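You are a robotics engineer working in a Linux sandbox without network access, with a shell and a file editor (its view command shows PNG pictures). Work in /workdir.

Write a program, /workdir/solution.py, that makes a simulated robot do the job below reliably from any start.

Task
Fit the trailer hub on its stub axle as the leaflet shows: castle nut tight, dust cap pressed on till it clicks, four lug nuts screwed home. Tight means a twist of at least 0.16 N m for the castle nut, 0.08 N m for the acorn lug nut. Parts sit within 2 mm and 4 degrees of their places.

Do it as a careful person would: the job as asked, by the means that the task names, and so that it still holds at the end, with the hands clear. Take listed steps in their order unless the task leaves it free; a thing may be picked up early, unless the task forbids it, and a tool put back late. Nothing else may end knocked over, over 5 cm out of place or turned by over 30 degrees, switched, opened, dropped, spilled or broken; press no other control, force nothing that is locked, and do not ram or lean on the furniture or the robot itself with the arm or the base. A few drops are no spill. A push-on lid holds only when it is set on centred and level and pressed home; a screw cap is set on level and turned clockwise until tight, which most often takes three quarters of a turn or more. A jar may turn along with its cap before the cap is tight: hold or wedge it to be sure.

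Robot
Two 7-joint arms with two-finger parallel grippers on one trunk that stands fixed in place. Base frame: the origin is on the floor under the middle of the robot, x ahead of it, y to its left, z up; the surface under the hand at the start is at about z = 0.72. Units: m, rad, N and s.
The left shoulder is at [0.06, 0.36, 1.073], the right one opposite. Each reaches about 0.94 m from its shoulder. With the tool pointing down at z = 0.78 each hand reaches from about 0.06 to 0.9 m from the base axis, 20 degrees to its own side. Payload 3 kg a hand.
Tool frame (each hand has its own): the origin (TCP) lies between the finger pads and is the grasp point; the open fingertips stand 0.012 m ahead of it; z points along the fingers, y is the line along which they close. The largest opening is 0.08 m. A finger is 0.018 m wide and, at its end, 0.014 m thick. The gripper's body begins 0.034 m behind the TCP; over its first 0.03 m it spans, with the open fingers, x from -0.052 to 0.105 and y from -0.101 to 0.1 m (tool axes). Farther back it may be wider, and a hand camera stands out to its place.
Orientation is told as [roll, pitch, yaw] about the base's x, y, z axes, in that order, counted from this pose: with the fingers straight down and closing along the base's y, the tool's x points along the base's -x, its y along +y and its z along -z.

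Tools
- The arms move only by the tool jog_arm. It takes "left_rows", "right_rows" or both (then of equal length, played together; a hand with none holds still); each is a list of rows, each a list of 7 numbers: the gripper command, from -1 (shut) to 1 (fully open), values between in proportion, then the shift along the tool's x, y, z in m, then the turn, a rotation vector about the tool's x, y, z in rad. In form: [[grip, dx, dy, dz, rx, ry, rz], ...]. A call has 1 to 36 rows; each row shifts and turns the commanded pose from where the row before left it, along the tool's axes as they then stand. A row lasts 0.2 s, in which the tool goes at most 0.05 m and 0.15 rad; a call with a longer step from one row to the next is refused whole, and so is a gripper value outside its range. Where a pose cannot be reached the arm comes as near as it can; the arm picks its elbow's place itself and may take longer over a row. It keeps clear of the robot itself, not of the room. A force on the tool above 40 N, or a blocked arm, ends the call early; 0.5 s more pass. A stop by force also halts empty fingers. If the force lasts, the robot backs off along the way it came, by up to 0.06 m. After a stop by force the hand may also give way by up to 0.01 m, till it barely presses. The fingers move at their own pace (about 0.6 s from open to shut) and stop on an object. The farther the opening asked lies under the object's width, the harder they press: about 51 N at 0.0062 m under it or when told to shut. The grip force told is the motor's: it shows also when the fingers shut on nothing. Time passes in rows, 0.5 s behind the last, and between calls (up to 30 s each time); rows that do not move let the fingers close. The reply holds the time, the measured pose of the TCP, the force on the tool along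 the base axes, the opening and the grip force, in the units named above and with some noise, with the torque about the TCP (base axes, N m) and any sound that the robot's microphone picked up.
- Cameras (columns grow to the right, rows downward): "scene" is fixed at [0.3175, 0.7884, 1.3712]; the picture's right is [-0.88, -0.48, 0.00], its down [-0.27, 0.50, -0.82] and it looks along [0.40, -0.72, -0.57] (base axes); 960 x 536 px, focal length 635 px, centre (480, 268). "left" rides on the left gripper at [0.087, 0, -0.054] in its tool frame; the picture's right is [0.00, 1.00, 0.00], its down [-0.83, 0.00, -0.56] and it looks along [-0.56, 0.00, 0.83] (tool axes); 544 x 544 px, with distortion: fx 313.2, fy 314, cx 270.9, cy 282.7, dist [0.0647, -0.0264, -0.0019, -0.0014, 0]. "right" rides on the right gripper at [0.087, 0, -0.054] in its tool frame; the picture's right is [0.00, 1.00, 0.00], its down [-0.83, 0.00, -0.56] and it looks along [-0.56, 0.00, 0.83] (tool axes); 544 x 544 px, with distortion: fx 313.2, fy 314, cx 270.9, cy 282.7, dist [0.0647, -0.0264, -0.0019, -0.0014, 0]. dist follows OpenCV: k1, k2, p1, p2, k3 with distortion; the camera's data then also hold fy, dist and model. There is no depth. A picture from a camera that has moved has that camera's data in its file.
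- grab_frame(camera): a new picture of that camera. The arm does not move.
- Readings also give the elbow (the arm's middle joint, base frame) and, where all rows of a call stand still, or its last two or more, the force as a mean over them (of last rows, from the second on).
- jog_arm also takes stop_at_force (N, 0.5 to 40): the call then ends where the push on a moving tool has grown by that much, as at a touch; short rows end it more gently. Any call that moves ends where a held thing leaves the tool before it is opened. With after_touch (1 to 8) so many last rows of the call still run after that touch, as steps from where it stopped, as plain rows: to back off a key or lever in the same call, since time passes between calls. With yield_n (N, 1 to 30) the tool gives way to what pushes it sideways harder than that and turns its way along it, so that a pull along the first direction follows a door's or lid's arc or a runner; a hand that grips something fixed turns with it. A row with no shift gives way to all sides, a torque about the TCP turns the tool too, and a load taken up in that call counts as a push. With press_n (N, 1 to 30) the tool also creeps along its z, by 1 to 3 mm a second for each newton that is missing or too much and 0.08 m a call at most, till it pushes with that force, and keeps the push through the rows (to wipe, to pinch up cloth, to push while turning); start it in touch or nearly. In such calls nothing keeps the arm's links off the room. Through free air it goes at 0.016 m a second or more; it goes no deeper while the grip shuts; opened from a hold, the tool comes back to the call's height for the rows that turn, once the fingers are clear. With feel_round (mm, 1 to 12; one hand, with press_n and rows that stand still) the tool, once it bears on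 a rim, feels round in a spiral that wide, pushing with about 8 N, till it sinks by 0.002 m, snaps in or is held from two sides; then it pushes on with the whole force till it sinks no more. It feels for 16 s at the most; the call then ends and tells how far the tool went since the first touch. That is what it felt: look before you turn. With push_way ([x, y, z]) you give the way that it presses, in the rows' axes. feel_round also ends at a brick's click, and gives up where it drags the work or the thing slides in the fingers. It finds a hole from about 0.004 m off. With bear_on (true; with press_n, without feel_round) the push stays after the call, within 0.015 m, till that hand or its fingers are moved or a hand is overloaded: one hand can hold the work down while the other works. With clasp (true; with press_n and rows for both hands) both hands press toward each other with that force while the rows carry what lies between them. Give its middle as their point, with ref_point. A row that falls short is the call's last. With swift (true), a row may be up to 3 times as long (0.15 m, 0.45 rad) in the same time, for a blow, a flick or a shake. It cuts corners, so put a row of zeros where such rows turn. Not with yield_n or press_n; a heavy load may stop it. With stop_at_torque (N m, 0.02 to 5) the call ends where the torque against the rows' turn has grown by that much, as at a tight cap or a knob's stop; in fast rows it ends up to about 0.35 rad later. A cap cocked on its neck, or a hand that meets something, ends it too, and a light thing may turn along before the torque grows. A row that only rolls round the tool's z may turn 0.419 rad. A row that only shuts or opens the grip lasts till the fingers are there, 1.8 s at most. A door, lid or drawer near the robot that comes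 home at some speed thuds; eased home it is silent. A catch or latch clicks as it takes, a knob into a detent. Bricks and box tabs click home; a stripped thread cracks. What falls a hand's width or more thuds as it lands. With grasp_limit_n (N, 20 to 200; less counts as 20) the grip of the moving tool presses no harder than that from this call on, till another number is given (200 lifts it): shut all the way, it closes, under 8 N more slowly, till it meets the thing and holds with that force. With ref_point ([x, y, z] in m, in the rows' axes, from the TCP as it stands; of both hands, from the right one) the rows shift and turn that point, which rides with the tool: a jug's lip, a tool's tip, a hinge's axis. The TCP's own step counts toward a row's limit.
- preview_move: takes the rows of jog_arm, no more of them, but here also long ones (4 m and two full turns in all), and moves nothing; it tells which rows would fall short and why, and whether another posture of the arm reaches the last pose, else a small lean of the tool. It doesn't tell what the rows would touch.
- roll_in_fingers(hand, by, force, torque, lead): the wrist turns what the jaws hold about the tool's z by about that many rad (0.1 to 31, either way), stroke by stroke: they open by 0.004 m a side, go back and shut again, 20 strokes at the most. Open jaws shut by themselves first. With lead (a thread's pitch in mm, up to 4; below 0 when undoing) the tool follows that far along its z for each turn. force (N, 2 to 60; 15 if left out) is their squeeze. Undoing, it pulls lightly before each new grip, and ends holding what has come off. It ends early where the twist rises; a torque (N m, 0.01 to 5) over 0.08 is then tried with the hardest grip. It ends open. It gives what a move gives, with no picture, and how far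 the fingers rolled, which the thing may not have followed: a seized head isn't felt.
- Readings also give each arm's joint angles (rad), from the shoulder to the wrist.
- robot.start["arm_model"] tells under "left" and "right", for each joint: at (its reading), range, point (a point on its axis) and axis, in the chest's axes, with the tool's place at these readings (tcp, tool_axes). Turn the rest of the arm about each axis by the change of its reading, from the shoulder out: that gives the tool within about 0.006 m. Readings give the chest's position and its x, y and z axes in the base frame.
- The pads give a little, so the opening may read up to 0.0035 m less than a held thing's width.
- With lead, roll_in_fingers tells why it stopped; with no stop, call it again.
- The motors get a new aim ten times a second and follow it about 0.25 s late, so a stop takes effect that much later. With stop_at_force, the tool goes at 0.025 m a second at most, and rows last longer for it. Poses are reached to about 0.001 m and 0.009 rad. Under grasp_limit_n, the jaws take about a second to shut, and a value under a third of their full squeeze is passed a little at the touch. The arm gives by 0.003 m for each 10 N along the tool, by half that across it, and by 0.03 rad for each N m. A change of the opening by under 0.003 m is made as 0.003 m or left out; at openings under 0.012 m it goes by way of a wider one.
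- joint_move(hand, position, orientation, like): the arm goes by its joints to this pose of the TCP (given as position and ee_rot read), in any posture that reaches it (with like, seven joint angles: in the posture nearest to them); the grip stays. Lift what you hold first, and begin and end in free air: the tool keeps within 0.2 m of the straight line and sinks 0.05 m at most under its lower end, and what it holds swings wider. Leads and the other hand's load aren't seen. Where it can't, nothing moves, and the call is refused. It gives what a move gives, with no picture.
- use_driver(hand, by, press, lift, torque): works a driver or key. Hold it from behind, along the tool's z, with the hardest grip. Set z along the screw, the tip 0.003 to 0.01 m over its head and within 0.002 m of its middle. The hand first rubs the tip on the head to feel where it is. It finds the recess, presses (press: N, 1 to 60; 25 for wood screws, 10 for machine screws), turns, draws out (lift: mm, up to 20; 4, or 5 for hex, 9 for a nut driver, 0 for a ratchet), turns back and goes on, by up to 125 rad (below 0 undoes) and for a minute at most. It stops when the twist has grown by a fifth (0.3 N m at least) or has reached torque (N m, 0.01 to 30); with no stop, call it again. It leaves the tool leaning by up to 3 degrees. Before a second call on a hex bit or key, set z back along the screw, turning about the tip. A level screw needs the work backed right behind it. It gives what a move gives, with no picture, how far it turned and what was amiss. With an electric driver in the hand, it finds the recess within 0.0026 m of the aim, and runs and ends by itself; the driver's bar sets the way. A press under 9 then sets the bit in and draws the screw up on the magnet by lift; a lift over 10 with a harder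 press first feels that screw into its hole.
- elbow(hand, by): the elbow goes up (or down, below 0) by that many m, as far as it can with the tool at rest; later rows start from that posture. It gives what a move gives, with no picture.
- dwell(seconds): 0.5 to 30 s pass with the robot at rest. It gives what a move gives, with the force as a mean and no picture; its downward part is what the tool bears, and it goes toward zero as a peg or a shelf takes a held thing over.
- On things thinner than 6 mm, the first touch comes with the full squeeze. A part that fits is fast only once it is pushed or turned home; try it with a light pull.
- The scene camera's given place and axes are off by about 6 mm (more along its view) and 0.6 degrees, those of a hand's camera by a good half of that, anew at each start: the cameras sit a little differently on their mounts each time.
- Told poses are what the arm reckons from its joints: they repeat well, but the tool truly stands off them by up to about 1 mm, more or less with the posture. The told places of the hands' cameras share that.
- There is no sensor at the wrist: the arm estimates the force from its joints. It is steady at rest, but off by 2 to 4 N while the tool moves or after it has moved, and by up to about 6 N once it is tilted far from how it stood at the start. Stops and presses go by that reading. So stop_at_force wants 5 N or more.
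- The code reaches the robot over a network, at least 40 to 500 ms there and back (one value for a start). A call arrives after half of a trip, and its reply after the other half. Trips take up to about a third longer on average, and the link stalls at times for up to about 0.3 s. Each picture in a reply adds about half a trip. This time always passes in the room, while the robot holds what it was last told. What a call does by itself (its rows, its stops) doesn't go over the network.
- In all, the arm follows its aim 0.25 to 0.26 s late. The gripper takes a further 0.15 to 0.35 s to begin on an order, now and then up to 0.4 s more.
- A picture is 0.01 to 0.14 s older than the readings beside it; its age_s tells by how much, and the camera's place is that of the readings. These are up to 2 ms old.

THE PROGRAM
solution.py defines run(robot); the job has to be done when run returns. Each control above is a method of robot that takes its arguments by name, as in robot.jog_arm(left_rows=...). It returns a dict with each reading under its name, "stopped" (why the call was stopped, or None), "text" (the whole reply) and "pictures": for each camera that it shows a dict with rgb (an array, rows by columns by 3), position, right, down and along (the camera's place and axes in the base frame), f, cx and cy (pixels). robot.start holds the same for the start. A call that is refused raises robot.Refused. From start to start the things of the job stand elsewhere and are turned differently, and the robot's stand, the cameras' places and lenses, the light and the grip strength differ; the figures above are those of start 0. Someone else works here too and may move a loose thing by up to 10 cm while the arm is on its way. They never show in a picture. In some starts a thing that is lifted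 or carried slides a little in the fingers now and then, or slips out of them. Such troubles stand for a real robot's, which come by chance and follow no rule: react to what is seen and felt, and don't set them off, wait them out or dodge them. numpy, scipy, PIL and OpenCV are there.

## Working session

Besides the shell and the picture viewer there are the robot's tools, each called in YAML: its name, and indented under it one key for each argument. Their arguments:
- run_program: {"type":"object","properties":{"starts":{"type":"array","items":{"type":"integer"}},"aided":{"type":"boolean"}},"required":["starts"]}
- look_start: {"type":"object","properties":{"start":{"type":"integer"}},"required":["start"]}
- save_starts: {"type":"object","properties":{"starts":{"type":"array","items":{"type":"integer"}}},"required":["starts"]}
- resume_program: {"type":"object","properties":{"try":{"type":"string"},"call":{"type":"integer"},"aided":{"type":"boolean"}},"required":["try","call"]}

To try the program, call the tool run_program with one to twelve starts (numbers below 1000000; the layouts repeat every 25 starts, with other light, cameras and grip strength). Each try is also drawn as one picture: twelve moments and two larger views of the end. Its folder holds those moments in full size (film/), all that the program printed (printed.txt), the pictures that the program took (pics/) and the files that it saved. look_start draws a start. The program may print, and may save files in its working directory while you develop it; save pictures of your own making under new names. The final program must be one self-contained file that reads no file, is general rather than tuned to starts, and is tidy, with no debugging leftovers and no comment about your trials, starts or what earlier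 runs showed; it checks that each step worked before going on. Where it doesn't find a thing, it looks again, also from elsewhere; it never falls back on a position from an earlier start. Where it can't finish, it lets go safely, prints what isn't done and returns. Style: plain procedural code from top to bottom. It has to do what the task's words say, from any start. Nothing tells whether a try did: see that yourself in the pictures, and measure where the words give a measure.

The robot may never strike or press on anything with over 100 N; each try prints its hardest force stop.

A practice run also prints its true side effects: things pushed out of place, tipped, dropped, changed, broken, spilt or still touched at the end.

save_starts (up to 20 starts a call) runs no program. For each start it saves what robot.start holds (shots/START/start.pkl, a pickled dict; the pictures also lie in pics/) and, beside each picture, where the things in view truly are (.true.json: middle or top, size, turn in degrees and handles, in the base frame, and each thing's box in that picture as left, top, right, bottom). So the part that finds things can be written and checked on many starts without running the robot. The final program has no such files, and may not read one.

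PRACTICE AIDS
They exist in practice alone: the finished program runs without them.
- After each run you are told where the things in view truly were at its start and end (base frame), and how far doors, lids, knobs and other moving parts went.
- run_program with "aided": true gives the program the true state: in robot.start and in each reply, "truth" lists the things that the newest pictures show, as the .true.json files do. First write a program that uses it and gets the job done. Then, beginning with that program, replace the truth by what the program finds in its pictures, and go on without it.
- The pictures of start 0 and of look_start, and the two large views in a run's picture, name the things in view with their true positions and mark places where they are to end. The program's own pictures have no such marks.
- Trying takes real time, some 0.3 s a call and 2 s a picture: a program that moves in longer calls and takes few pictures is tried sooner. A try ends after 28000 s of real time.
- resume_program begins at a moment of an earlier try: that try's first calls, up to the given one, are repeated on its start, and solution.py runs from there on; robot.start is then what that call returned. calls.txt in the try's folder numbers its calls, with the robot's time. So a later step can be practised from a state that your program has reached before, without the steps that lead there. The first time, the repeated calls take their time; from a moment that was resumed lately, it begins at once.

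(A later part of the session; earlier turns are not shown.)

View /workdir/v/a.png

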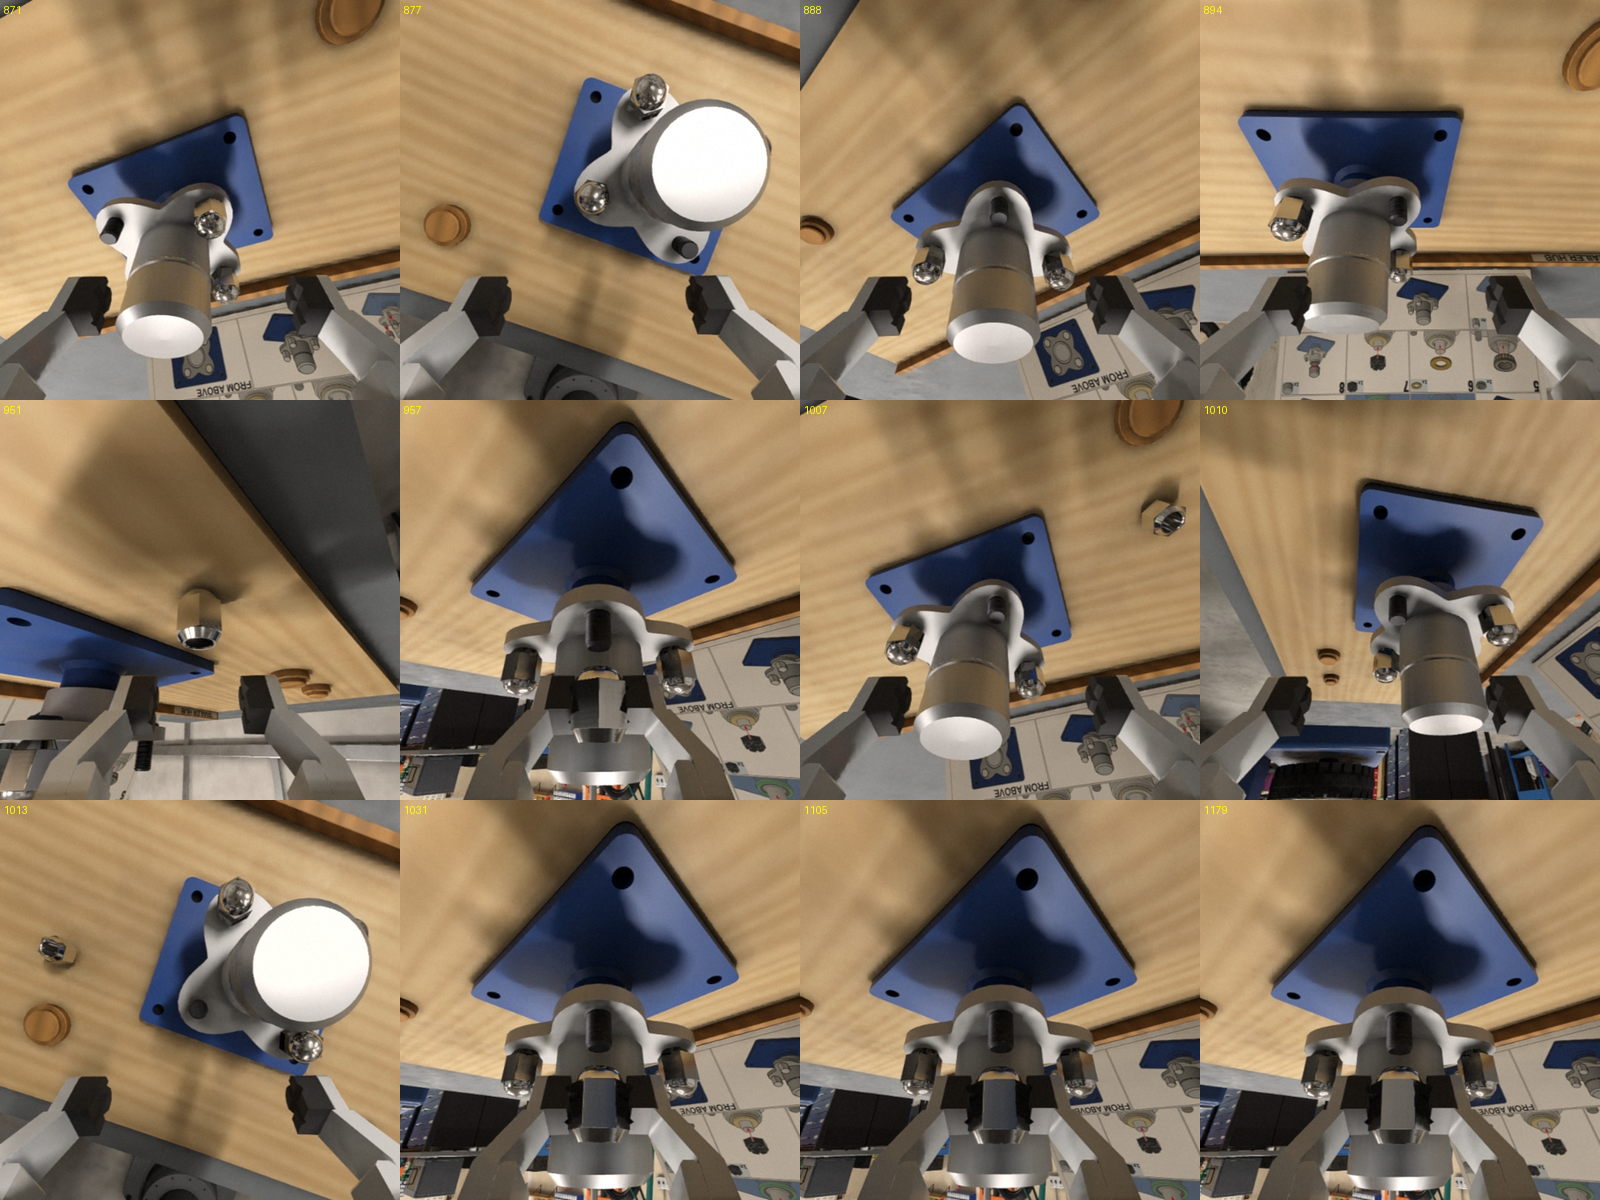

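```bash
cd /workdir && cat src/e_shapes.py src/f_fit.py src/g_find.py
```

```text
# ---------------------------------------------------------------- shapes of the parts

def loft(profile, middle=(0, 0), spin=0.0, squash=1.0, count=36):
    """Rings of points for a profile of (radius, height) or (radius, height, sides) in mm.

    The profile runs outward along the bottom, up the outside and back down the bore.
    """
    angles = np.arange(count) * 2 * np.pi / count
    rings = []
    for radius, height, *sides in profile:
        radii = radius / np.cos(wrapped(angles - np.pi / 2, 2 * np.pi / sides[0])) if sides else radius
        rings.append(np.stack([middle[0] + radii * np.cos(angles), middle[1] + squash * radii * np.sin(angles),
                               np.full(count, height)], -1))
    return np.array(rings) @ turn([0, 0, spin * DEG]).T * MM


def crown_tooth(middle):
    """Rings of points for one of the teeth between the castle nut's slots."""
    angles = (middle + np.array([-20, -7, 7, 20])) * DEG
    face = np.array([14.4 * heading(angle) for angle in angles] + [9.6 * heading(angle) for angle in angles[::-1]])
    core = np.broadcast_to(face.mean(0), face.shape)
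    return np.array([core + 3.2 * UP, face + 3.2 * UP, face + 7.5 * UP, core + 7.5 * UP]) * MM


def make_shape(lofts):
    """Edges and a voxel model of a solid. Each edge keeps the normals of the two faces that meet in it."""
    corners = np.concatenate([rings.reshape(-1, 3) for rings in lofts])
    radius = np.linalg.norm(corners, axis=1).max()
    cell = max(0.4 * MM, radius / 70)
    half = int(radius / cell) + 2
    voxels = np.zeros((2 * half,) * 3, np.uint8)
    edges = []
    for rings in lofts:
        ahead, above = np.roll(rings, -1, 1), np.roll(rings, -1, 0)
        normals = unit(np.cross(np.roll(ahead, -1, 0) - rings, above - ahead))
        for ends, others, level in ((ahead, np.roll(normals, 1, 0), True), (above, np.roll(normals, 1, 1), False)):
            agreement = np.sum(normals * others, -1)
            sharp = (agreement < 0.93) | ((agreement > 0.99999) & level)
            edges.append(np.dstack([rings, ends, normals, others, sharp]).reshape(-1, 13))
        for layer, height in enumerate((np.arange(2 * half) - half + 0.5) * cell):
            cuts = [low + (high - low) * (height - low[0, 2]) / (high[0, 2] - low[0, 2])
                    for low, high in zip(rings, above) if (low[0, 2] < height) != (high[0, 2] < height)]
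            outlines = [np.int32(16 * (cut[:, :2] / cell + half - 0.5)) for cut in cuts]
            voxels[layer] |= cv2.fillPoly(np.zeros_like(voxels[layer]), outlines, 1, shift=4) if cuts else 0
    edges = np.concatenate(edges)
    lengths = np.linalg.norm(edges[:, 3:6] - edges[:, :3], axis=1)
    pieces = np.ceil(lengths / (radius / 7)).astype(int) * (lengths > 0.2 * MM)
    shares = np.concatenate([(np.arange(count) + 0.5) / count for count in pieces if count])[:, None]
    edges, lengths = np.repeat(edges, pieces, 0), np.repeat(lengths / np.maximum(pieces, 1), pieces)
    along = edges[:, 3:6] - edges[:, :3]
    points, normals = edges[:, :3] + along * shares, np.array([edges[:, 6:9], edges[:, 9:12]])
    hull = corners[ConvexHull(corners).vertices]
    return SimpleNamespace(points=points, steps=unit(along) * lengths[:, None], sharp=edges[:, 12] > 0,
                           normals=normals, offsets=np.sum(normals * points, -1), voxels=voxels, cell=cell,
                           hull=hull, shell=hull[::len(hull) // 60 + 1], radius=radius, foot=-hull[:, 2].min())


# Each shape stands as it is fitted, with its middle at the origin.
CONE = [(13.3, -7), (20, -7), (20, -6.3), (22.5, -6.3), (22.5, -5.2), (19.7, 5.2), (19.7, 6), (17, 6), (17, 7),
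        (13.3, 7)]
SEAL = loft([(15.7, -3), (20, -3), (25, -3), (25, 3), (20, 3), (15.7, 3)])
SQUEEZED_SEAL = make_shape([SEAL * [1.08, 0.84, 1]])
HUB_BARREL = [(26, -38), (30.3, -38), (30.3, -13.5), (29, -5.5), (29, 30)]
FLANGE = [loft([(1, -13.5), (65.6, -13.5), (65.6, -5.5), (1, -5.5)], spin=spin, squash=0.5, count=72)
          for spin in (45, 135)]
STUDS = [loft([(0, -5.5), (6, -5.5), (6, 11.5), (0, 11.5)], (50.8, 0), spin, count=18) for spin in (45, 135, 225, 315)]
SHAPES = {
    "seal": make_shape([SEAL]),
    "inner bearing": make_shape([loft(CONE)]),
    "outer bearing": make_shape([loft([(radius, -height) for radius, height in CONE[::-1]])]),
    "washer": make_shape([loft([(9.8, -1.5), (19, -1.5), (19, 1.5), (9.8, 1.5)])]),
    "hub": make_shape([loft(HUB_BARREL + [(25.5, 30), (26, 37.5), (23, 37.5), (20.3, 26.5), (16.5, 26.5), (16.5, -20),
                                          (26, -20)])] + FLANGE + STUDS),
    "capped hub": make_shape([loft(HUB_BARREL + [(28, 33), (28, 60.6), (23, 65.8), (0, 65.8), (0, -38)])] + FLANGE),
    "castle nut": make_shape([loft([(9.6, -7.5), (15, -7.5, 6), (15, 3.2, 6), (9.6, 3.2)])]
                             + [crown_tooth(middle) for middle in range(30, 360, 60)]),
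    "dust cap": make_shape([loft([(26.5, -17.5), (29, -17.5), (29, -16.2), (28, -16.2), (28, 11.6), (23, 16.8),
                                  (0, 16.8), (0, 15), (22, 15), (26.5, 10)])]),
    "lug nut": make_shape([loft([(6.9, -14), (7.5, -14), (10.5, -9.5), (10.5, -9.5, 6), (10.5, 7.5, 6), (10.4, 7.5),
                                 (9.9, 9.5), (8.4, 11.3), (6.1, 12.8), (3.2, 13.7), (0, 14), (0, 6), (6.9, 6)])]),
}


# ---------------------------------------------------------------- fitting shapes to pictures

BLURS = (0.8, 1.7, 3.4)
CHANCE_SHARE = 0.1


def add_edges(view, place, axes, width):
    """Give a view its thin edges, each with a strength and a direction, and the mask of what can be seen."""
    brightness = float(np.median(view.rgb[136:408, 136:408].max(2)))
    image = np.sqrt((cv2.GaussianBlur(view.rgb.astype(np.float32), (0, 0), 0.9) + 8) / (brightness + 8))
    view.light = np.uint8(np.minimum(100 * image.max(2) ** 2, 255))
    slope_x, slope_y = (cv2.Sobel(image, cv2.CV_32F, *order, scale=1 / 8) for order in ((1, 0), (0, 1)))
    xx, yy, xy = ((a * b).mean(2) for a, b in ((slope_x, slope_x), (slope_y, slope_y), (slope_x, slope_y)))
    direction, slope = 0.5 * np.arctan2(2 * xy, xx - yy), np.sqrt(np.hypot(xx - yy, 2 * xy))
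    rows, columns = np.indices(slope.shape, dtype=np.float32)
    sides = [cv2.remap(slope, columns + way * np.cos(direction), rows + way * np.sin(direction),
                       cv2.INTER_LINEAR, borderMode=cv2.BORDER_REPLICATE) for way in (-1, 1)]
    view.direction = np.float16(direction)
    view.strength = np.float16((slope >= np.maximum(*sides)) * slope ** 2 / (slope ** 2 + 0.014 ** 2))
    view.open = cv2.erode(view.picture["filled"], np.ones((9, 9), np.uint8))
    view.open[-20:] = 0
    for points in FINGER_BLOCKS:
        for side in (1, -1):
            hide(view, placed((points + [0, width / 2, 0]) * [1, side, 1], place, axes))


def hide(view, points):
    """Leave out of a view what lies within the outline of the points."""
    cv2.fillConvexPoly(view.open, cv2.convexHull(np.int32(project(view, points).clip(-2000, 2000))), 0)
    view.fields = {}


def edge_field(view, level):
    """The edges, blurred, as harmonics of their direction round 128; a clear straight edge gives about 100."""
    if level not in view.fields:
        strength, direction = np.float32(view.strength) * view.open, np.float32(view.direction)
        field = np.dstack([strength * wave(order * direction) for order in (2, 4) for wave in (np.cos, np.sin)])
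        field = cv2.GaussianBlur(field, (0, 0), BLURS[level]) * 251 * BLURS[level]
        view.fields[level] = np.uint8(np.clip(field + 128.5, 0, 255))
    return view.fields[level]


def outline(shape, pose, view, most):
    """Points of the shape that show as edges in the view, their lengths in pixels and their harmonics."""
    eye = (view.place - pose[0]) @ pose[1]
    facing = shape.normals @ eye > shape.offsets
    chosen = np.flatnonzero(facing.any(0) & (shape.sharp | ~facing.all(0)))
    stride = len(chosen) // most + 1
    chosen = chosen[::stride]
    lifted = shape.points[chosen] + 1.5 * shape.cell * unit(shape.normals[:, chosen].sum(0))
    march = lifted[:, None] + unit(eye - lifted)[:, None] * (shape.radius * np.linspace(0.1, 1.3, 16) ** 2)[:, None]
    cells = np.clip(march / shape.cell + len(shape.voxels) / 2, 0, len(shape.voxels) - 1).astype(int)
    chosen = chosen[~shape.voxels[cells[..., 2], cells[..., 1], cells[..., 0]].any(1)]
    points = shape.points[chosen]
    pixels, ends = project(view, placed(np.array([points, points + shape.steps[chosen]]), *pose))
    step = (ends - pixels).clip(-50, 50)
    across = np.arctan2(step[:, 0], -step[:, 1])
    harmonics = np.stack([wave(order * across) for order in (2, 4) for wave in (np.cos, np.sin)], -1)
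    return points, np.float32(stride * np.linalg.norm(step, axis=1)), np.float32(harmonics)


def support(shape, pose, views, level, places, axes, most=1000):
    """For many poses near one: how many pixels of the shape's outline lie on edges, and how many can be seen.

    Edges that all run one way count for little: they belong to the board or the rail.
    """
    found, whole = np.zeros(len(places)), np.ones(len(places))
    for view in views:
        points, lengths, harmonics = outline(shape, pose, view, most)
        rays = (np.float32(view.matrix.T @ axes) @ np.float32(points.T)
                + np.float32((places - view.place) @ view.matrix)[..., None])
        pixels = [rays[:, 0] / np.maximum(rays[:, 2], 1e-4), rays[:, 1] / np.maximum(rays[:, 2], 1e-4)]
        far = np.linalg.norm(view.place - pose[0]) > 6 * shape.radius + 0.13
        values = cv2.remap(edge_field(view, max(level - far, 0)), *pixels, cv2.INTER_LINEAR, borderValue=[128] * 4)
        on_edges = np.clip(np.einsum("pnk,nk->pn", np.float32(values) - 128, harmonics) / 200, -0.3, 1) * lengths
        found += on_edges.sum(1) - 0.8 * np.linalg.norm(on_edges @ harmonics[:, :2], axis=1)
        whole += cv2.remap(view.open, *pixels, cv2.INTER_NEAREST) @ lengths
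    return found, whole


def rated(pose, found, whole):
    return SimpleNamespace(pose=pose, found=found, whole=whole, share=found / whole, score=found - CHANCE_SHARE * whole)


def refine(shape, pose, views, reach, swing, levels=(2, 2, 1, 1, 1, 0, 0, 0, 0), frame=np.eye(3)):
    """Move a pose onto the edges, by about reach along the frame's axes and about swing round them."""
    spread = np.diag(np.r_[np.broadcast_to(reach, 3), np.broadcast_to(swing, 3)])
    mean, scatter, best = np.zeros(6), np.eye(6), pose

    def poses_of(steps):
        change = steps @ spread
        return pose[0] + change[..., :3] @ frame.T, turn(change[..., 3:] @ frame.T) @ pose[1]

    for level in levels:
        draws = CHANCE.standard_normal((60, 6)) @ np.linalg.cholesky(scatter).T
        steps = mean + np.concatenate([draws, -draws])
        found, whole = support(shape, best, views, level, *poses_of(steps))
        merit = (found - CHANCE_SHARE * whole) / whole.mean() - 0.002 * np.sum(steps ** 2, 1)
        elite = steps[np.argsort(-merit)[:12]]
        scatter = 0.75 * (elite - mean).T @ (elite - mean) / len(elite) + 0.12 * scatter
        mean = elite.mean(0)
        best = poses_of(mean)
    (found,), (whole,) = support(shape, best, views, levels[-1], best[0][None], best[1][None])
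    return rated(best, found, whole)


def view_by_view(shape, pose, views):
    """Rate a pose while letting each view be a little off, as the arm's reckoning is from posture to posture."""
    fits = [refine(shape, pose, [view], 0.7 * MM, 0, (1, 0, 0)) for view in views]
    return rated(pose, 0.95 * sum(fit.found for fit in fits), 1 + sum(fit.whole for fit in fits))


# ---------------------------------------------------------------- recognising the parts

def spun(axes, span, step):
    return [turn(UP * angle * DEG) @ axes for angle in range(0, span, step)]


def tilted(angles, step=30):
    return [axes for angle in angles for axes in spun(turn([angle * DEG, 0, 0]), 360, step)]


UPRIGHT, UPSIDE_DOWN, ON_ITS_SIDE = np.eye(3), turn([np.pi, 0, 0]), turn([np.pi / 2, 0, 0])
RESTS = {"seal": [UPRIGHT], "washer": [UPRIGHT], "hub": spun(UPRIGHT, 90, 10),
         "inner bearing": [UPRIGHT, UPSIDE_DOWN], "outer bearing": [UPRIGHT, UPSIDE_DOWN],
         "dust cap": [UPRIGHT, UPSIDE_DOWN],
         "castle nut": spun(UPRIGHT, 60, 20) + spun(UPSIDE_DOWN, 60, 20),
         "lug nut": spun(ON_ITS_SIDE, 180, 15) + spun(UPRIGHT, 60, 30)}
# How a part may lie besides, once it has fallen.
TUMBLED = {"seal": tilted((12, 24, 36, 50)), "washer": tilted((12, 24, 36, 50, 65)),
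           "inner bearing": tilted((14, 28, 152, 166)), "outer bearing": tilted((14, 28, 152, 166)),
           "castle nut": tilted((90,), 20), "dust cap": tilted((90,), 15),
           "hub": tilted((48, 121), 15) + spun(UPSIDE_DOWN, 90, 10)}


def ground(points):
    """Height of the table, board, rail or plate under the points. Points that only graze a side count as beside it."""
    height = np.full(points.shape[:-1], FIXTURE[0, 5])
    for solid in FIXTURE[1:4]:
        height[np.all(np.abs(points[..., :2] - solid[:2]) < solid[2:4] - 3 * MM, -1)] = solid[5]
    return height


def resting(points, places, axes):
    """The places at those heights at which a thing with these points, turned so, touches the ground."""
    points = placed(points, places, axes)
    return places + UP * (ground(points) - points[..., 2]).max(-1)[..., None]


def showing(views, place, count=4):
    """The nearest views that have a place in them. Those in which it is covered come last."""
    found = []
    for view in views:
        column, row = np.int32(project(view, place))
        if 20 < column < view.open.shape[1] - 20 and 20 < row < view.open.shape[0] - 20:
            found.append((np.linalg.norm(view.place - place) + (not view.open[row, column]), view))
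    return [view for _, view in sorted(found, key=lambda pair: pair[0])[:count]]


def ranked(shape, views, choices):
    """For each choice of places and axes its best pose with a rough score; best first."""
    found = []
    for places, axes in choices:
        edges, whole = support(shape, (places.mean(0), axes), views, 2, places, axes, 130)
        scores = edges / np.sqrt(whole + 300)
        found.append((scores.max(), (places[scores.argmax()], axes)))
    return sorted(found, key=lambda guess: -guess[0])


def grid_round(middle, reach, heights=(0,)):
    ticks = np.arange(-reach, reach + MM, 3 * MM)
    return middle + np.stack(np.meshgrid(ticks, ticks, heights), -1).reshape(-1, 3)


def guesses(job, kind, views, middle, reach):
    """Rough poses of a part that lies, stands or leans on a step within reach of a place."""
    shape, places = SHAPES[kind], grid_round(middle, reach)
    compass = np.array([heading(angle * DEG) for angle in range(0, 360, 45)])
    drops = -ground(places[:, None] + shape.radius * compass) @ compass @ compass.T
    steps = [(places[(drops.argmax(1) == number) & (drops.max(1) > MM)], way) for number, way in enumerate(compass)]
    choices = []
    for rest in RESTS[kind] + (TUMBLED.get(kind, []) if job.setbacks else []):
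        choices += [(places, rest)] + [(some, turn(np.cross(UP, downhill) * angle * DEG) @ rest)
                                       for some, downhill in steps if len(some) for angle in (18, 36)]
    return ranked(shape, views, [(resting(shape.shell, some, axes), axes) for some, axes in choices])


def bore_darkness(pose, views):
    """Positive where the open end of a lug nut shows as dark as it should, negative where it shows bright."""
    mouth = placed(block((-3.5, 3.5), (-3.5, 3.5), (-14, -14), 2), *pose)
    total = 0.0
    for view in showing(views, mouth.mean(0)):
        facing = unit(pose[0] - view.place) @ pose[1][:, 2] - 0.15
        total += max(facing, 0) * max(0.45 - sample(view, view.light, mouth[None]).mean() / 100, -0.45)
    return total


def best_fit(kind, views, poses, rounds):
    """Refine rough poses and keep the best, in some more rounds as well. A lying lug nut is tried both ways round."""
    def merit(fit):
        return fit.score * (1 + 0.1 * fit.pose[1][2, 2])

    fits = [refine(SHAPES[kind], pose, views, 1.5 * MM, 6 * DEG) for pose in poses]
    for _ in range(rounds):
        fits += [refine(SHAPES[kind], fit.pose, views, 1.5 * MM, 8 * DEG) for fit in sorted(fits, key=merit)[-2:]]
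    best = max(fits, key=merit)
    place, axes = best.pose
    if kind != "lug nut" or axes[2, 2] > 0.7:
        return best
    other_way = [refine(SHAPES[kind], (place - 2 * MM * axes[:, 2], axes @ UPSIDE_DOWN), views, 1.5 * MM, 6 * DEG)
                 for _ in range(rounds)]
    return max([best, *other_way], key=lambda fit: fit.score + 1400 * bore_darkness(fit.pose, views))


def is_plain(views, place):
    """Whether the views show nothing but bare wood, table or straight edges within 4 cm of a place."""
    for view in views:
        column, row = np.int32(project(view, place))
        half = int(40 * MM * view.picture["f"] / np.linalg.norm(view.place - place))
        window = np.s_[max(row - half, 0):row + half, max(column - half, 0):column + half]
        strong = view.direction[window][view.strength[window] * view.open[window] > 0.6]
        if len(strong) - abs(np.exp(2j * np.float32(strong)).sum()) > half:
            return False
    return True


def scan(job, kind, views, tiles, count):
    """The best fits of a kind of part on the tiles, which are 6 cm wide."""
    found = []
    for tile in tiles:
        near = showing(views, tile)
        if not is_plain(near, tile):
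            found.append(guesses(job, kind, near, tile, 30 * MM)[:2])
    fits = []
    for pair in sorted(found, key=lambda pair: -pair[0][0]):
        poses = [pose for _, pose in pair]
        if len(fits) < count and all(np.linalg.norm(poses[0][0] - fit.pose[0]) > 12 * MM for fit in fits):
            fits.append(best_fit(kind, showing(views, poses[0][0]), poses, 1))
    return sorted(fits, key=lambda fit: -fit.score)


def fit_askew(kind, views, places, angles):
    """The best fit of a ring that hangs askew, by about one of the angles, with its middle at one of the places."""
    rough = ranked(SHAPES[kind], views, [(places, axes) for axes in tilted(angles)])
    return best_fit(kind, views, [pose for _, pose in rough[:4]], 1)


def fit_upright(kind, views, place, heights):
    """The best fit of a part that stands upright over a place, at one of the heights."""
    spins = spun(UPRIGHT, 90, 5) if "hub" in kind else spun(UPRIGHT, 60, 10) if "nut" in kind else [UPRIGHT]
    places = place * [1, 1, 0] + heights[:, None] * UP
    choices = [(group, axes) for group in np.array_split(places, len(places) // 8 + 1) for axes in spins]
    fits = [refine(SHAPES[kind], pose, views, np.array([0.5, 0.5, 1.5]) * MM, np.array([1.5, 1.5, 4]) * DEG)
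            for _, pose in ranked(SHAPES[kind], views, choices)[:4]]
    return max(fits, key=lambda fit: fit.score)
```

```bash
cd /workdir && cat src/h_things.py src/d_camera.py; cat cl.py
```

```text
# ---------------------------------------------------------------- keeping track of the parts

TILES = np.array([[x, y, 0] for x in range(-210, 160, 60) for y in range(-510, 520, 60)]) * MM
LOOKOUTS = np.array([[-130, -330, 0], [80, -330, 0], [80, -150, 0], [-130, -110, 0], [-130, 110, 0], [-130, 330, 0],
                     [70, 300, 0], [100, 110, 0]]) * MM
STUD_CIRCLE = 50.8 * MM


def make_thing(kind, pose):
    """A part in a pose, with upright solids that enclose it."""
    place, axes = pose
    hull = placed(SHAPES[kind].hull, place, axes)
    solids = [[*place[:2], 0, 0, np.linalg.norm((hull - place)[:, :2], axis=1).max(), hull[:, 2].max()]]
    if kind == "hub" and axes[2, 2] > 0.99:
        pieces = [(0, 0, 30.5, 38), (0, 0, 42, -5.5)] + [(out, angle, radius, top) for angle in range(45, 360, 90)
                                                         for out, radius, top in ((42, 24, -5.5), (50.8, 11, 12))]
        solids = [[*(place + axes @ heading(angle * DEG) * out * MM)[:2], 0, 0, radius * MM, place[2] + top * MM]
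                  for out, angle, radius, top in pieces]
    return SimpleNamespace(kind=kind, pose=pose, solids=np.array(solids), looked=None, sure=True)


def on_peg(kind):
    return PEGS[kind] + SHAPES[kind].foot * UP, UPRIGHT


def settled(kind, pose):
    """A fitted pose, made exact where the part lies flat on the ground or sits on its peg."""
    place, axes = pose
    if kind in ("seal", "washer") and axes[2, 2] < 0:
        axes = axes @ UPSIDE_DOWN
    faces = [axes[:, 2], -axes[:, 2]] + [axes @ heading(angle * DEG) for angle in range(30, 360, 60) if "nut" in kind]
    face = max(faces, key=lambda normal: normal[2])
    if face[2] < np.cos(6 * DEG):
        return place, axes
    axes = turn(np.cross(face, UP)) @ axes
    heights = [resting(SHAPES[kind].hull, place, axes)[2]] + ([on_peg(kind)[0][2]] if kind in PEGS else [])
    height = min(heights, key=lambda height: abs(height - place[2]))
    return (np.append(place[:2], height) if abs(height - place[2]) < 2.5 * MM else place), axes


def lacking(job, kind):
    return job.todo.count(kind) - sum(thing.kind == kind for thing in job.loose)


def is_convincing(kind, fit):
    return fit.share > PARTS[kind].share and fit.score > 70


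def is_taken(job, place):
    return any(np.linalg.norm(thing.pose[0] - place) < 11 * MM for thing in job.loose)


def perches(job, kind):
    """Where a ring may sit off the ground: on its peg or, once it has fallen, on another peg or part."""
    if job.setbacks < 2:
        return [on_peg(kind)[0]]
    tops = [peg for peg in PEGS.values() if not is_taken(job, peg)]
    tops += [np.append(thing.pose[0][:2], thing.solids[0, 5]) for thing in job.loose
             if thing.kind in ("hub", "castle nut", "dust cap")]
    return [top + SHAPES[kind].foot * UP for top in tops]


def fit_perched(kind, views, place):
    near, angles = showing(views, place), (0, 12, 24, 36) + (156, 168, 180) * ("bearing" in kind)
    return max(refine(SHAPES[kind], (place, UPRIGHT), near, MM, 2 * DEG),
               fit_askew(kind, near, grid_round(place, 18 * MM, (0, 3 * MM)), angles), key=lambda fit: fit.share)


def note(job, views, kind, fit):
    """Count a part among the loose things, and leave it out of the views from now on."""
    job.loose.append(make_thing(kind, settled(kind, fit.pose)))
    job.loose[-1].sure = is_convincing(kind, fit)
    for view in views:
        hide(view, placed(1.1 * SHAPES[kind].hull, *fit.pose))


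def recognise(job, views, tiles):
    """Add to the loose things those parts that show in the views and aren't accounted for yet."""
    for view in views:
        hide(view, block((-11, 11), (-11, 11), (20, 126), 200))
    for kind in (kind for kind in PEGS if lacking(job, kind)):
        fit = max((fit_perched(kind, views, place) for place in perches(job, kind)), key=lambda fit: fit.share)
        if fit.share > (0.3 if job.setbacks or job.empty else 0.2):
            note(job, views, kind, fit)
    for view in views:
        for thing in job.loose + job.fitted:
            hide(view, placed(1.1 * SHAPES[thing.kind].hull, *thing.pose))
        for x, y, _, _, radius, top in FIXTURE[-len(PEGS):] / MM:
            hide(view, loft([(radius + 2, 0), (radius + 2, 8), (13, top)], (x, y)).reshape(-1, 3))
    # What is clear is noted first, so that it can't be mistaken for what is faint.
    for faint in (False, True):
        for kind in sorted(PARTS, key=lambda kind: -SHAPES[kind].radius):
            for fit in scan(job, kind, views, tiles, 4 + 2 * lacking(job, kind)) if lacking(job, kind) else []:
                place = fit.pose[0]
                misses = sum(other == kind and np.linalg.norm(place - spot) < 15 * MM for other, spot in job.empty)
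                good = fit.share > 0.6 * PARTS[kind].share if faint else is_convincing(kind, fit)
                if good and misses < (1 if faint else 3) and lacking(job, kind) and not is_taken(job, place):
                    note(job, views, kind, fit)


def nearer_arm(job, place):
    return min(job.left, job.right, key=lambda arm: np.linalg.norm(place - arm.shoulder) - 0.06 * (arm is job.left))


def search(job, near=None, views=()):
    """Look for the parts that are lacking, round a place or all over the bench."""
    views = list(views)
    targets = LOOKOUTS if near is None else [near * [1, 1, 0]]
    for target in targets:
        target = target + np.append(CHANCE.uniform(-20 * MM, 20 * MM, 2), 0)
        views += look_at(job, nearer_arm(job, target), target, 0.26, 2 if near is None else 4)
    recognise(job, views, TILES if near is None else TILES[np.linalg.norm(TILES - targets[0], axis=1) < 0.19])
    if near is None and any(lacking(job, kind) for kind in PARTS):
        job.empty = []
    job.unknown = ANY_PART if lacking(job, "hub") else ANY_PART[:0]


def inspect(job, arm, thing):
    """Look at a thing from close by. Gives it with its exact pose, or None where it isn't there."""
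    kind, place = thing.kind, thing.pose[0]
    views = look_at(job, arm, place, 0.125 + 1.2 * SHAPES[kind].radius, 3, subject=thing)
    job.loose = [other for other in job.loose if other is not thing]
    fit = best_fit(kind, views, [thing.pose] + [pose for _, pose in guesses(job, kind, views, place, 12 * MM)[:6]], 2)
    if not is_convincing(kind, view_by_view(SHAPES[kind], fit.pose, views)) or is_taken(job, fit.pose[0]):
        job.empty.append((kind, place))
        return None
    thing = make_thing(kind, settled(kind, refine(SHAPES[kind], settled(kind, fit.pose), views, 0.5 * MM * (1 - UP),
                                                  DEG * UP, (1, 0, 0, 0)).pose))
    thing.looked = arm
    job.loose.append(thing)
    return thing


# ---------------------------------------------------------------- cameras

def straightened(picture):
    """A picture of a hand's camera with its lens's distortion taken out."""
    lens = np.array([[picture["f"], 0, picture["cx"]], [0, picture["fy"], picture["cy"]], [0, 0, 1]])
    rgb, bend = np.ascontiguousarray(picture["rgb"]), np.array(picture["dist"], float)
    maps = cv2.initUndistortRectifyMap(lens, bend, None, lens, rgb.shape[1::-1], cv2.CV_32FC1)
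    filled = cv2.remap(np.ones(rgb.shape[:2], np.uint8), *maps, cv2.INTER_NEAREST)
    return dict(picture, rgb=cv2.remap(rgb, *maps, cv2.INTER_CUBIC), lens=lens, filled=filled)


def make_view(picture, mount, origin):
    """A picture with its camera's pose, corrected by the error of the mount (a shift and a turn)."""
    told = Rotation.from_matrix(np.array([picture["right"], picture["down"], picture["along"]]).T).as_matrix()
    return SimpleNamespace(picture=picture, rgb=picture["rgb"], matrix=told @ turn(mount[3:]) @ picture["lens"].T,
                           place=np.array(picture["position"]) + told @ mount[:3] - origin)


def project(view, points):
    """Pixel columns and rows of points; those behind the camera land far outside the picture."""
    rays = (points - view.place) @ view.matrix
    return rays[..., :2] / np.maximum(rays[..., 2:], 1e-4)


def sample(view, image, points):
    """What an image of the view shows at a grid of points."""
    return cv2.remap(image, np.float32(project(view, points)), None, cv2.INTER_LINEAR).astype(np.float32)


def flat_map(view, corner, size, cell):
    """The view laid onto a level plane: rows run along x, columns along y."""
    steps = np.stack(np.meshgrid(np.arange(size[0]), np.arange(size[1]), [0], indexing="ij"), -1)[:, :, 0]
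    return sample(view, view.rgb, corner + steps * cell)


def snap(arm):
    picture = straightened(arm.robot.grab_frame(camera=arm.name)["pictures"][arm.name])
    view = make_view(picture, arm.mount, arm.origin)
    add_edges(view, arm.place, arm.axes, arm.width)
    return view


def look_at(job, arm, target, distance, count, earlier=(), subject=None):
    """Pictures of a place from sides that differ as much as the arm and the things around allow."""
    park(job, other_arm(job, arm))
    yaws, pitches, ranges = (grid.ravel() for grid in np.meshgrid(
        np.arange(-180, 180, 20) * DEG, np.array([-30, -15, 0, 15]) * DEG, distance * np.array([1, 1.25, 1.6])))
    axes = attitude(yaws, pitches)
    sights = axes @ CAMERA_AXIS
    places = target - axes @ CAMERA_PLACE - ranges[:, None] * sights
    cost = 0.3 * strain(arm, places, axes) + 1.2 * (ranges / distance - 1)
    body = np.concatenate([HAND_POINTS, finger_points(FULL_OPENING)])
    cost[clearance(placed(body, places, axes), solids_of(job)) < 15 * MM] = np.inf
    rays = target - sights[:, None] * np.arange(25, 160, 8)[:, None] * MM
    cost += np.clip(1 - clearance(rays, solids_of(job, subject)) / (10 * MM), 0, 1)
    views = []
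    while len(views) < count and np.isfinite(cost).any():
        others = np.array([unit(target - view.place) for view in [*earlier, *views]]).reshape(-1, 3)
        apart = np.arccos(np.clip(sights @ others.T, -1, 1)).min(1, initial=45 * DEG)
        swing = np.abs(lean_and_yaw(arm, places, axes)[1] - lean_and_yaw(arm, *arm.aim)[1])
        best = np.argmin(cost + 0.12 * swing - 1.6 * apart + 0.3 * np.abs(sights[:, 2] + 0.85))
        cost[best] = np.inf
        arm.opening = FULL_OPENING
        if travel(job, arm, (places[best], axes[best])):
            views.append(snap(arm))
    return views


def find_plate(pictures):
    """Where the blue axle plate lies in the base frame, with wood all round it; None if it doesn't show."""
    corner, size, cell = np.array([0.35, -0.6, BOARD_HEIGHT + 10 * MM]), (200, 300), 4 * MM
    plate, wood = np.zeros(size), np.zeros(size)
    for picture in pictures:
        view = make_view(picture, np.zeros(6), np.zeros(3))
        red, _, blue = np.moveaxis(flat_map(view, corner, size, cell), -1, 0)
        plate += blue > 1.25 * red + 5
        wood += red > 1.15 * blue + 5
    plate, wood = (votes / np.maximum(plate + wood, 1) for votes in (plate, wood))
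    inside = cv2.blur(plate, (43, 35))
    around = (cv2.blur(wood, (55, 47)) * 55 * 47 - cv2.blur(wood, (43, 35)) * 43 * 35) / (55 * 47 - 43 * 35)
    row, column = np.unravel_index(np.argmax(inside * around), size)
    if inside[row, column] * around[row, column] < 0.4:
        return None
    return corner + [row * cell, column * cell, -10 * MM]


def find_holes(view, search):
    """Pixel places of those holes of the axle plate that show clearly, by their numbers."""
    cell = 0.25 * MM
    half = int(search / cell) + 32
    radius = np.hypot(*np.mgrid[-32:33, -32:33]) * cell
    inner, outer = radius < 4 * MM, (radius > 6 * MM) & (radius < 8 * MM)
    found = {}
    for number, hole in enumerate(PLATE_HOLES):
        corner = hole - [half * cell, half * cell, 0]
        patch = flat_map(view, corner, (2 * half + 1,) * 2, cell)
        blue = cv2.GaussianBlur(np.maximum(patch[..., 2] - 0.5 * patch[..., 0], 0), (0, 0), 1.5)
        ring = cv2.erode(blue, outer.astype(np.uint8)) - cv2.filter2D(blue, -1, inner / inner.sum())
        row, column = np.unravel_index(ring[32:-32, 32:-32].argmax(), (2 * half - 63,) * 2)
        near = blue[row:row + 65, column:column + 65]
        plate, dark = np.median(near[outer]), np.median(near[inner])
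        weight = np.clip((plate - near) / max(plate - dark, 1) * 3 - 1, 0, 1) * (radius < 6.5 * MM)
        size = np.sqrt(weight.sum() / np.pi) * cell
        if ring[row + 32, column + 32] > 8 and dark < 0.6 * plate and 4.2 * MM < size < 5.8 * MM:
            middle = (np.mgrid[:65, :65] * weight).sum((1, 2)) / weight.sum() + [row, column]
            found[number] = project(view, corner + np.append(middle * cell, 0))
    return found


def solve_mount(sightings, origin):
    """The camera's mount error and the board's origin that explain the sightings of the holes best."""
    def misfit(values):
        mount, place = values[:6], np.append(values[6:], BOARD_HEIGHT)
        errors = [project(make_view(picture, mount, place), PLATE_HOLES[list(holes)]) - list(holes.values())
                  for picture, holes in sightings if holes]
        return np.concatenate([np.concatenate(errors).ravel() / 0.3, mount[:3] / (4 * MM), mount[3:] / (0.4 * DEG)])

    fit = least_squares(misfit, np.r_[np.zeros(6), origin[:2]], loss="soft_l1", f_scale=2, x_scale=MM)
    return fit.x[:6], np.append(fit.x[6:], BOARD_HEIGHT), 0.3 * np.median(np.abs(fit.fun[:-6]))


def calibrate(job, arm):
    """Learn from the holes of the axle plate how the hand's camera sits and where the axle stands.

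    Gives the views that it took, or none where it doesn't succeed.
    """
    views = []
    for count, distance in ((6, 0.28), (3, 0.34), (3, 0.25)):
        views += look_at(job, arm, 30 * MM * UP, distance, count, views)
        origin = find_plate([view.picture for view in views])
        if origin is None:
            continue
        set_origin(arm, origin)
        for search in (18 * MM, 3 * MM):
            sightings = [(view.picture, find_holes(make_view(view.picture, arm.mount, arm.origin), search))
                         for view in views]
            seen, error = sum(len(holes) for _, holes in sightings), np.inf
            if seen >= 6:
                arm.mount, origin, error = solve_mount(sightings, arm.origin)
                set_origin(arm, origin)
        if seen >= 16 and error < 0.5:
            for view in views:
                vars(view).update(vars(make_view(view.picture, arm.mount, arm.origin)))
            return views
    return []


def follow_board(job, views):
    """The board lies loose. Where the plate's holes show that it has crept, its frame goes along."""
    offsets = []
    for view in views:
        for number, pixel in find_holes(view, 6 * MM).items():
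            ray = np.linalg.solve(view.matrix.T, [*pixel, 1])
            offsets.append(view.place - PLATE_HOLES[number] - ray * (view.place - PLATE_HOLES[number])[2] / ray[2])
    creep = np.median(offsets, 0) if len(offsets) >= 5 else np.zeros(3)
    if np.linalg.norm(creep) > 0.7 * MM:
        for arm in (job.left, job.right):
            set_origin(arm, arm.origin + creep)
        for view in views:
            view.place = view.place - creep
# views of a clean run, with the calibration worked out again
import sys,json,pickle,os,functools,cv2,numpy as np
from PIL import Image
import full
from full import *
from seq import table
from vw import crop,over,sheet
np.set_printoptions(precision=2,suppress=True,linewidth=200)
table=functools.cache(table)
def pic(f):
    j=json.load(open(f)); j['rgb']=np.array(Image.open(f[:-4]+'png').convert('RGB')); return straightened(j)
@functools.cache
def calib(run):
    L,P=table(run); out={}
    for name in ('right','left'):
        ps=[pic(f) for c,f in P.items() if name in f][:6] if 0 else [pic(f) for f in [f for c,f in P.items() if name in f][:6]]
        origin=find_plate(ps); mount=np.zeros(6)
        for s in (18*MM,3*MM):
            mount,origin,err=solve_mount([(p,find_holes(make_view(p,mount,origin),s)) for p in ps],origin)
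        out[name]=(mount,origin)
    return out
def view(run,call,width=0.08):
    f=table(run)[1][call]; name='left' if 'left' in f else 'right'; mount,origin=calib(run)[name]; p=pic(f)
    v=make_view(p,mount,origin); al=np.array(p['along']); r=np.array(p['right']); dn=np.array(p['down'])
    z=0.8264*al-0.5631*dn; axes=np.array([np.cross(r,z),r,z]).T; place=np.array(p['position'])-origin-axes@CAMERA_PLACE
    full.add_edges(v,place,axes,width); v.call=call; v.name=name; return v
```

```bash
cd /workdir && export OMP_NUM_THREADS=1 OPENBLAS_NUM_THREADS=1; cat vw.py; cat t66.py | head -60; echo ----; cat t65.py | head -60; ls -la t6*.pkl t55.pkl sight.pkl; ls runs/*/views -d | wc -l; du -sh runs; df -h . | tail -1
```

```text
import sys,glob,pickle,cv2,numpy as np
import full
from full import *
np.set_printoptions(precision=2,suppress=True,linewidth=200)
def load(run,call):
    d=pickle.load(open(glob.glob(f'runs/{run}/views/{call:04d}.pkl')[0],'rb'))
    if not d['mount'].any():
        e=next(e for c in calls(run) if c>call for e in [pickle.load(open(f'runs/{run}/views/{c:04d}.pkl','rb'))] if e['mount'].any() and hands(run)[c]==hands(run)[call]); d['mount'],old,d['origin']=e['mount'],d['origin'],e['origin']; d['tool']=(d['tool'][0]+old-d['origin'],*d['tool'][1:])
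    rgb=cv2.imdecode(d['jpg'],1); pic=dict(d['pic'],rgb=rgb); pic['filled']=straightened(pic)['filled']
    v=make_view(pic,d['mount'],d['origin']); add_edges(v,*d['tool']); v.tool=d['tool']; v.held=d['held']; v.truth=d['truth']; v.At=d['At']; v.call=call
    return v
import functools
@functools.cache
def hands(run): return {int(l.split()[0]):l.split()[2] for l in open(f'runs/{run}/log.txt') if ' grab_frame ' in l and l[0]!='#'}
def calls(run): return [int(f[-8:-4]) for f in sorted(glob.glob(f'runs/{run}/views/*.pkl'))]
def crop(v,c,rr,size=400,gamma=0.8):
    uv=project(v,c); px=rr*313/np.linalg.norm(v.place-c); k=size/(2*px)
    M=np.array([[k,0,size/2-k*uv[0]],[0,k,size/2-k*uv[1]]]); im=cv2.warpAffine(v.rgb,M,(size,size),flags=cv2.INTER_CUBIC)
    return (255*(im/255.)**gamma).astype(np.uint8)[...,::-1].copy(),M
def over(im,M,v,kind,pose,col=(0,255,0)):
    for u in project(v,placed(outline(SHAPES[kind],pose,v,1000)[0],*pose)):
        q=M@[u[0],u[1],1]; cv2.circle(im,(int(round(q[0])),int(round(q[1]))),1,col,-1)
    return im
def held_pose(v): return v.tool[0]+v.tool[1]@v.held.pose[0],v.tool[1]@v.held.pose[1]
def truths(v,name): return [(np.array(t['centre'])-v.At,t['yaw'],t['tilt']) for t in v.truth if name in t['name']]
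def sheet(ims,cols,path='v/a.png'):
    ims=list(ims)
    while len(ims)%cols: ims.append(np.zeros_like(ims[0]))
    cv2.imwrite(path,np.vstack([np.hstack(ims[i:i+cols]) for i in range(0,len(ims),cols)]))
if __name__=='__main__':
    ims=[]; mode=sys.argv[1]
    for a in sys.argv[2:]:
        run,cs=a.split(':')
        for c in cs.split(','):
            v=load(run,int(c))
            if mode=='held':
                p=held_pose(v); im,M=crop(v,p[0],max(SHAPES[v.held.kind].radius*1.5,0.03)); over(im,M,v,v.held.kind,p)
            elif mode=='full': im=cv2.resize((255*(v.rgb/255.)**0.8).astype(np.uint8)[...,::-1],(400,400),interpolation=cv2.INTER_AREA)
            else:
                x=[float(t) for t in mode.split(',')]; im,M=crop(v,np.array(x[:3])*MM,x[3]*MM)
            cv2.putText(im,f'{run}:{c}',(4,14),0,0.45,(0,255,255),1); ims.append(im)
    sheet(ims,min(len(ims),3 if len(ims)<7 else 4))
import glob,re,pickle,numpy as np
# things whose true place jumped while no hand was near
for f in sorted(glob.glob('runs/0[34]*/ev.txt')):
    if f<'runs/036': continue
    L=open(f).read().split('\n')
    for i,l in enumerate(L):
        m=re.search(r'> inspect\s+\w (.*?)\((.*?)\).*TRUE d\((.*?)\)',l)
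        if m and np.linalg.norm(eval(m[3]))<5:
            c=next((x for x in L[i:i+6] if 'close' in x),''); n=re.search(r'fit\[\((.*?)\).*TRUE d\((.*?)\)',c)
            if n and np.linalg.norm(np.add(eval(n[1]),eval(n[2]))-eval(m[2]))>8: print(f[5:-7],l.split()[0],m[1],m[2],'->',np.add(eval(n[1]),eval(n[2])).round())
        m=re.search(r'> inspect\s+\w (.*?)\((.*?)\).*TRUE d\((.*?)\)',l)
        if m and 12<np.linalg.norm(eval(m[3]))<115 and not any('found' in x and m[2] in x for x in L[max(0,i-12):i]): print('   ',f[5:-7],l.split()[0],m[1],m[2],'off',m[3])
----
import glob,re,numpy as np,collections
R=collections.defaultdict(list)
for f in sorted(glob.glob('runs/0[234]*/ev.txt')):
    if f<'runs/030': continue
    arm=None; rows=[]
    for l in open(f):
        m=re.search(r'> inspect\s+(\w) ',l)
        if m: arm=m[1]
        m=re.search(r'close lug nut fit\[\((.*?)\) tilt(\d+) dir([-\d]+) sh([-\d.]+) sc([-\d]+)\] (\d) views\s+TRUE (?:d\((.*?)\))?',l)
        if m and m[7] and np.linalg.norm(eval(m[7]))<8 and arm=='L':
            p=np.array(eval(m[1])); rows.append((p,float(m[4]),np.linalg.norm(eval(m[7])[:2]),abs(int(m[2])-90),f[5:-7]))
    for p,sh,e,t,r in rows: R[('front' if p[0]<-100 else 'mid' if p[0]<50 else 'back'),('right' if p[1]<-140 else 'centre' if p[1]<140 else 'left')].append((sh,e,t,r))
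for k,v in sorted(R.items()):
    a=np.array([x[:3] for x in v]); print(k,len(v),len({x[3] for x in v}),'share',np.percentile(a[:,0],[0,25,50]),'err',np.percentile(a[:,1],[50,90]).round(1),'tilt',np.percentile(a[:,2],[50,90]).round())
print(R['mid','right'])
-rw-r--r-- 1 agent agent  75015 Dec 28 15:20 sight.pkl
-rw-r--r-- 1 agent agent   9766 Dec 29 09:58 t55.pkl
-rw-r--r-- 1 agent agent 133064 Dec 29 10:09 t62.pkl
105
3.6G	runs
/dev/vda        252G  5.2G   76G   7% /
```

```bash
cd /workdir && export OMP_NUM_THREADS=1 OPENBLAS_NUM_THREADS=1; python seq.py 053_start422 show 899 902 905 908 921 924 927 930 933 936 942 945 948 1016 1019 1022
```

```text
(no output)
```

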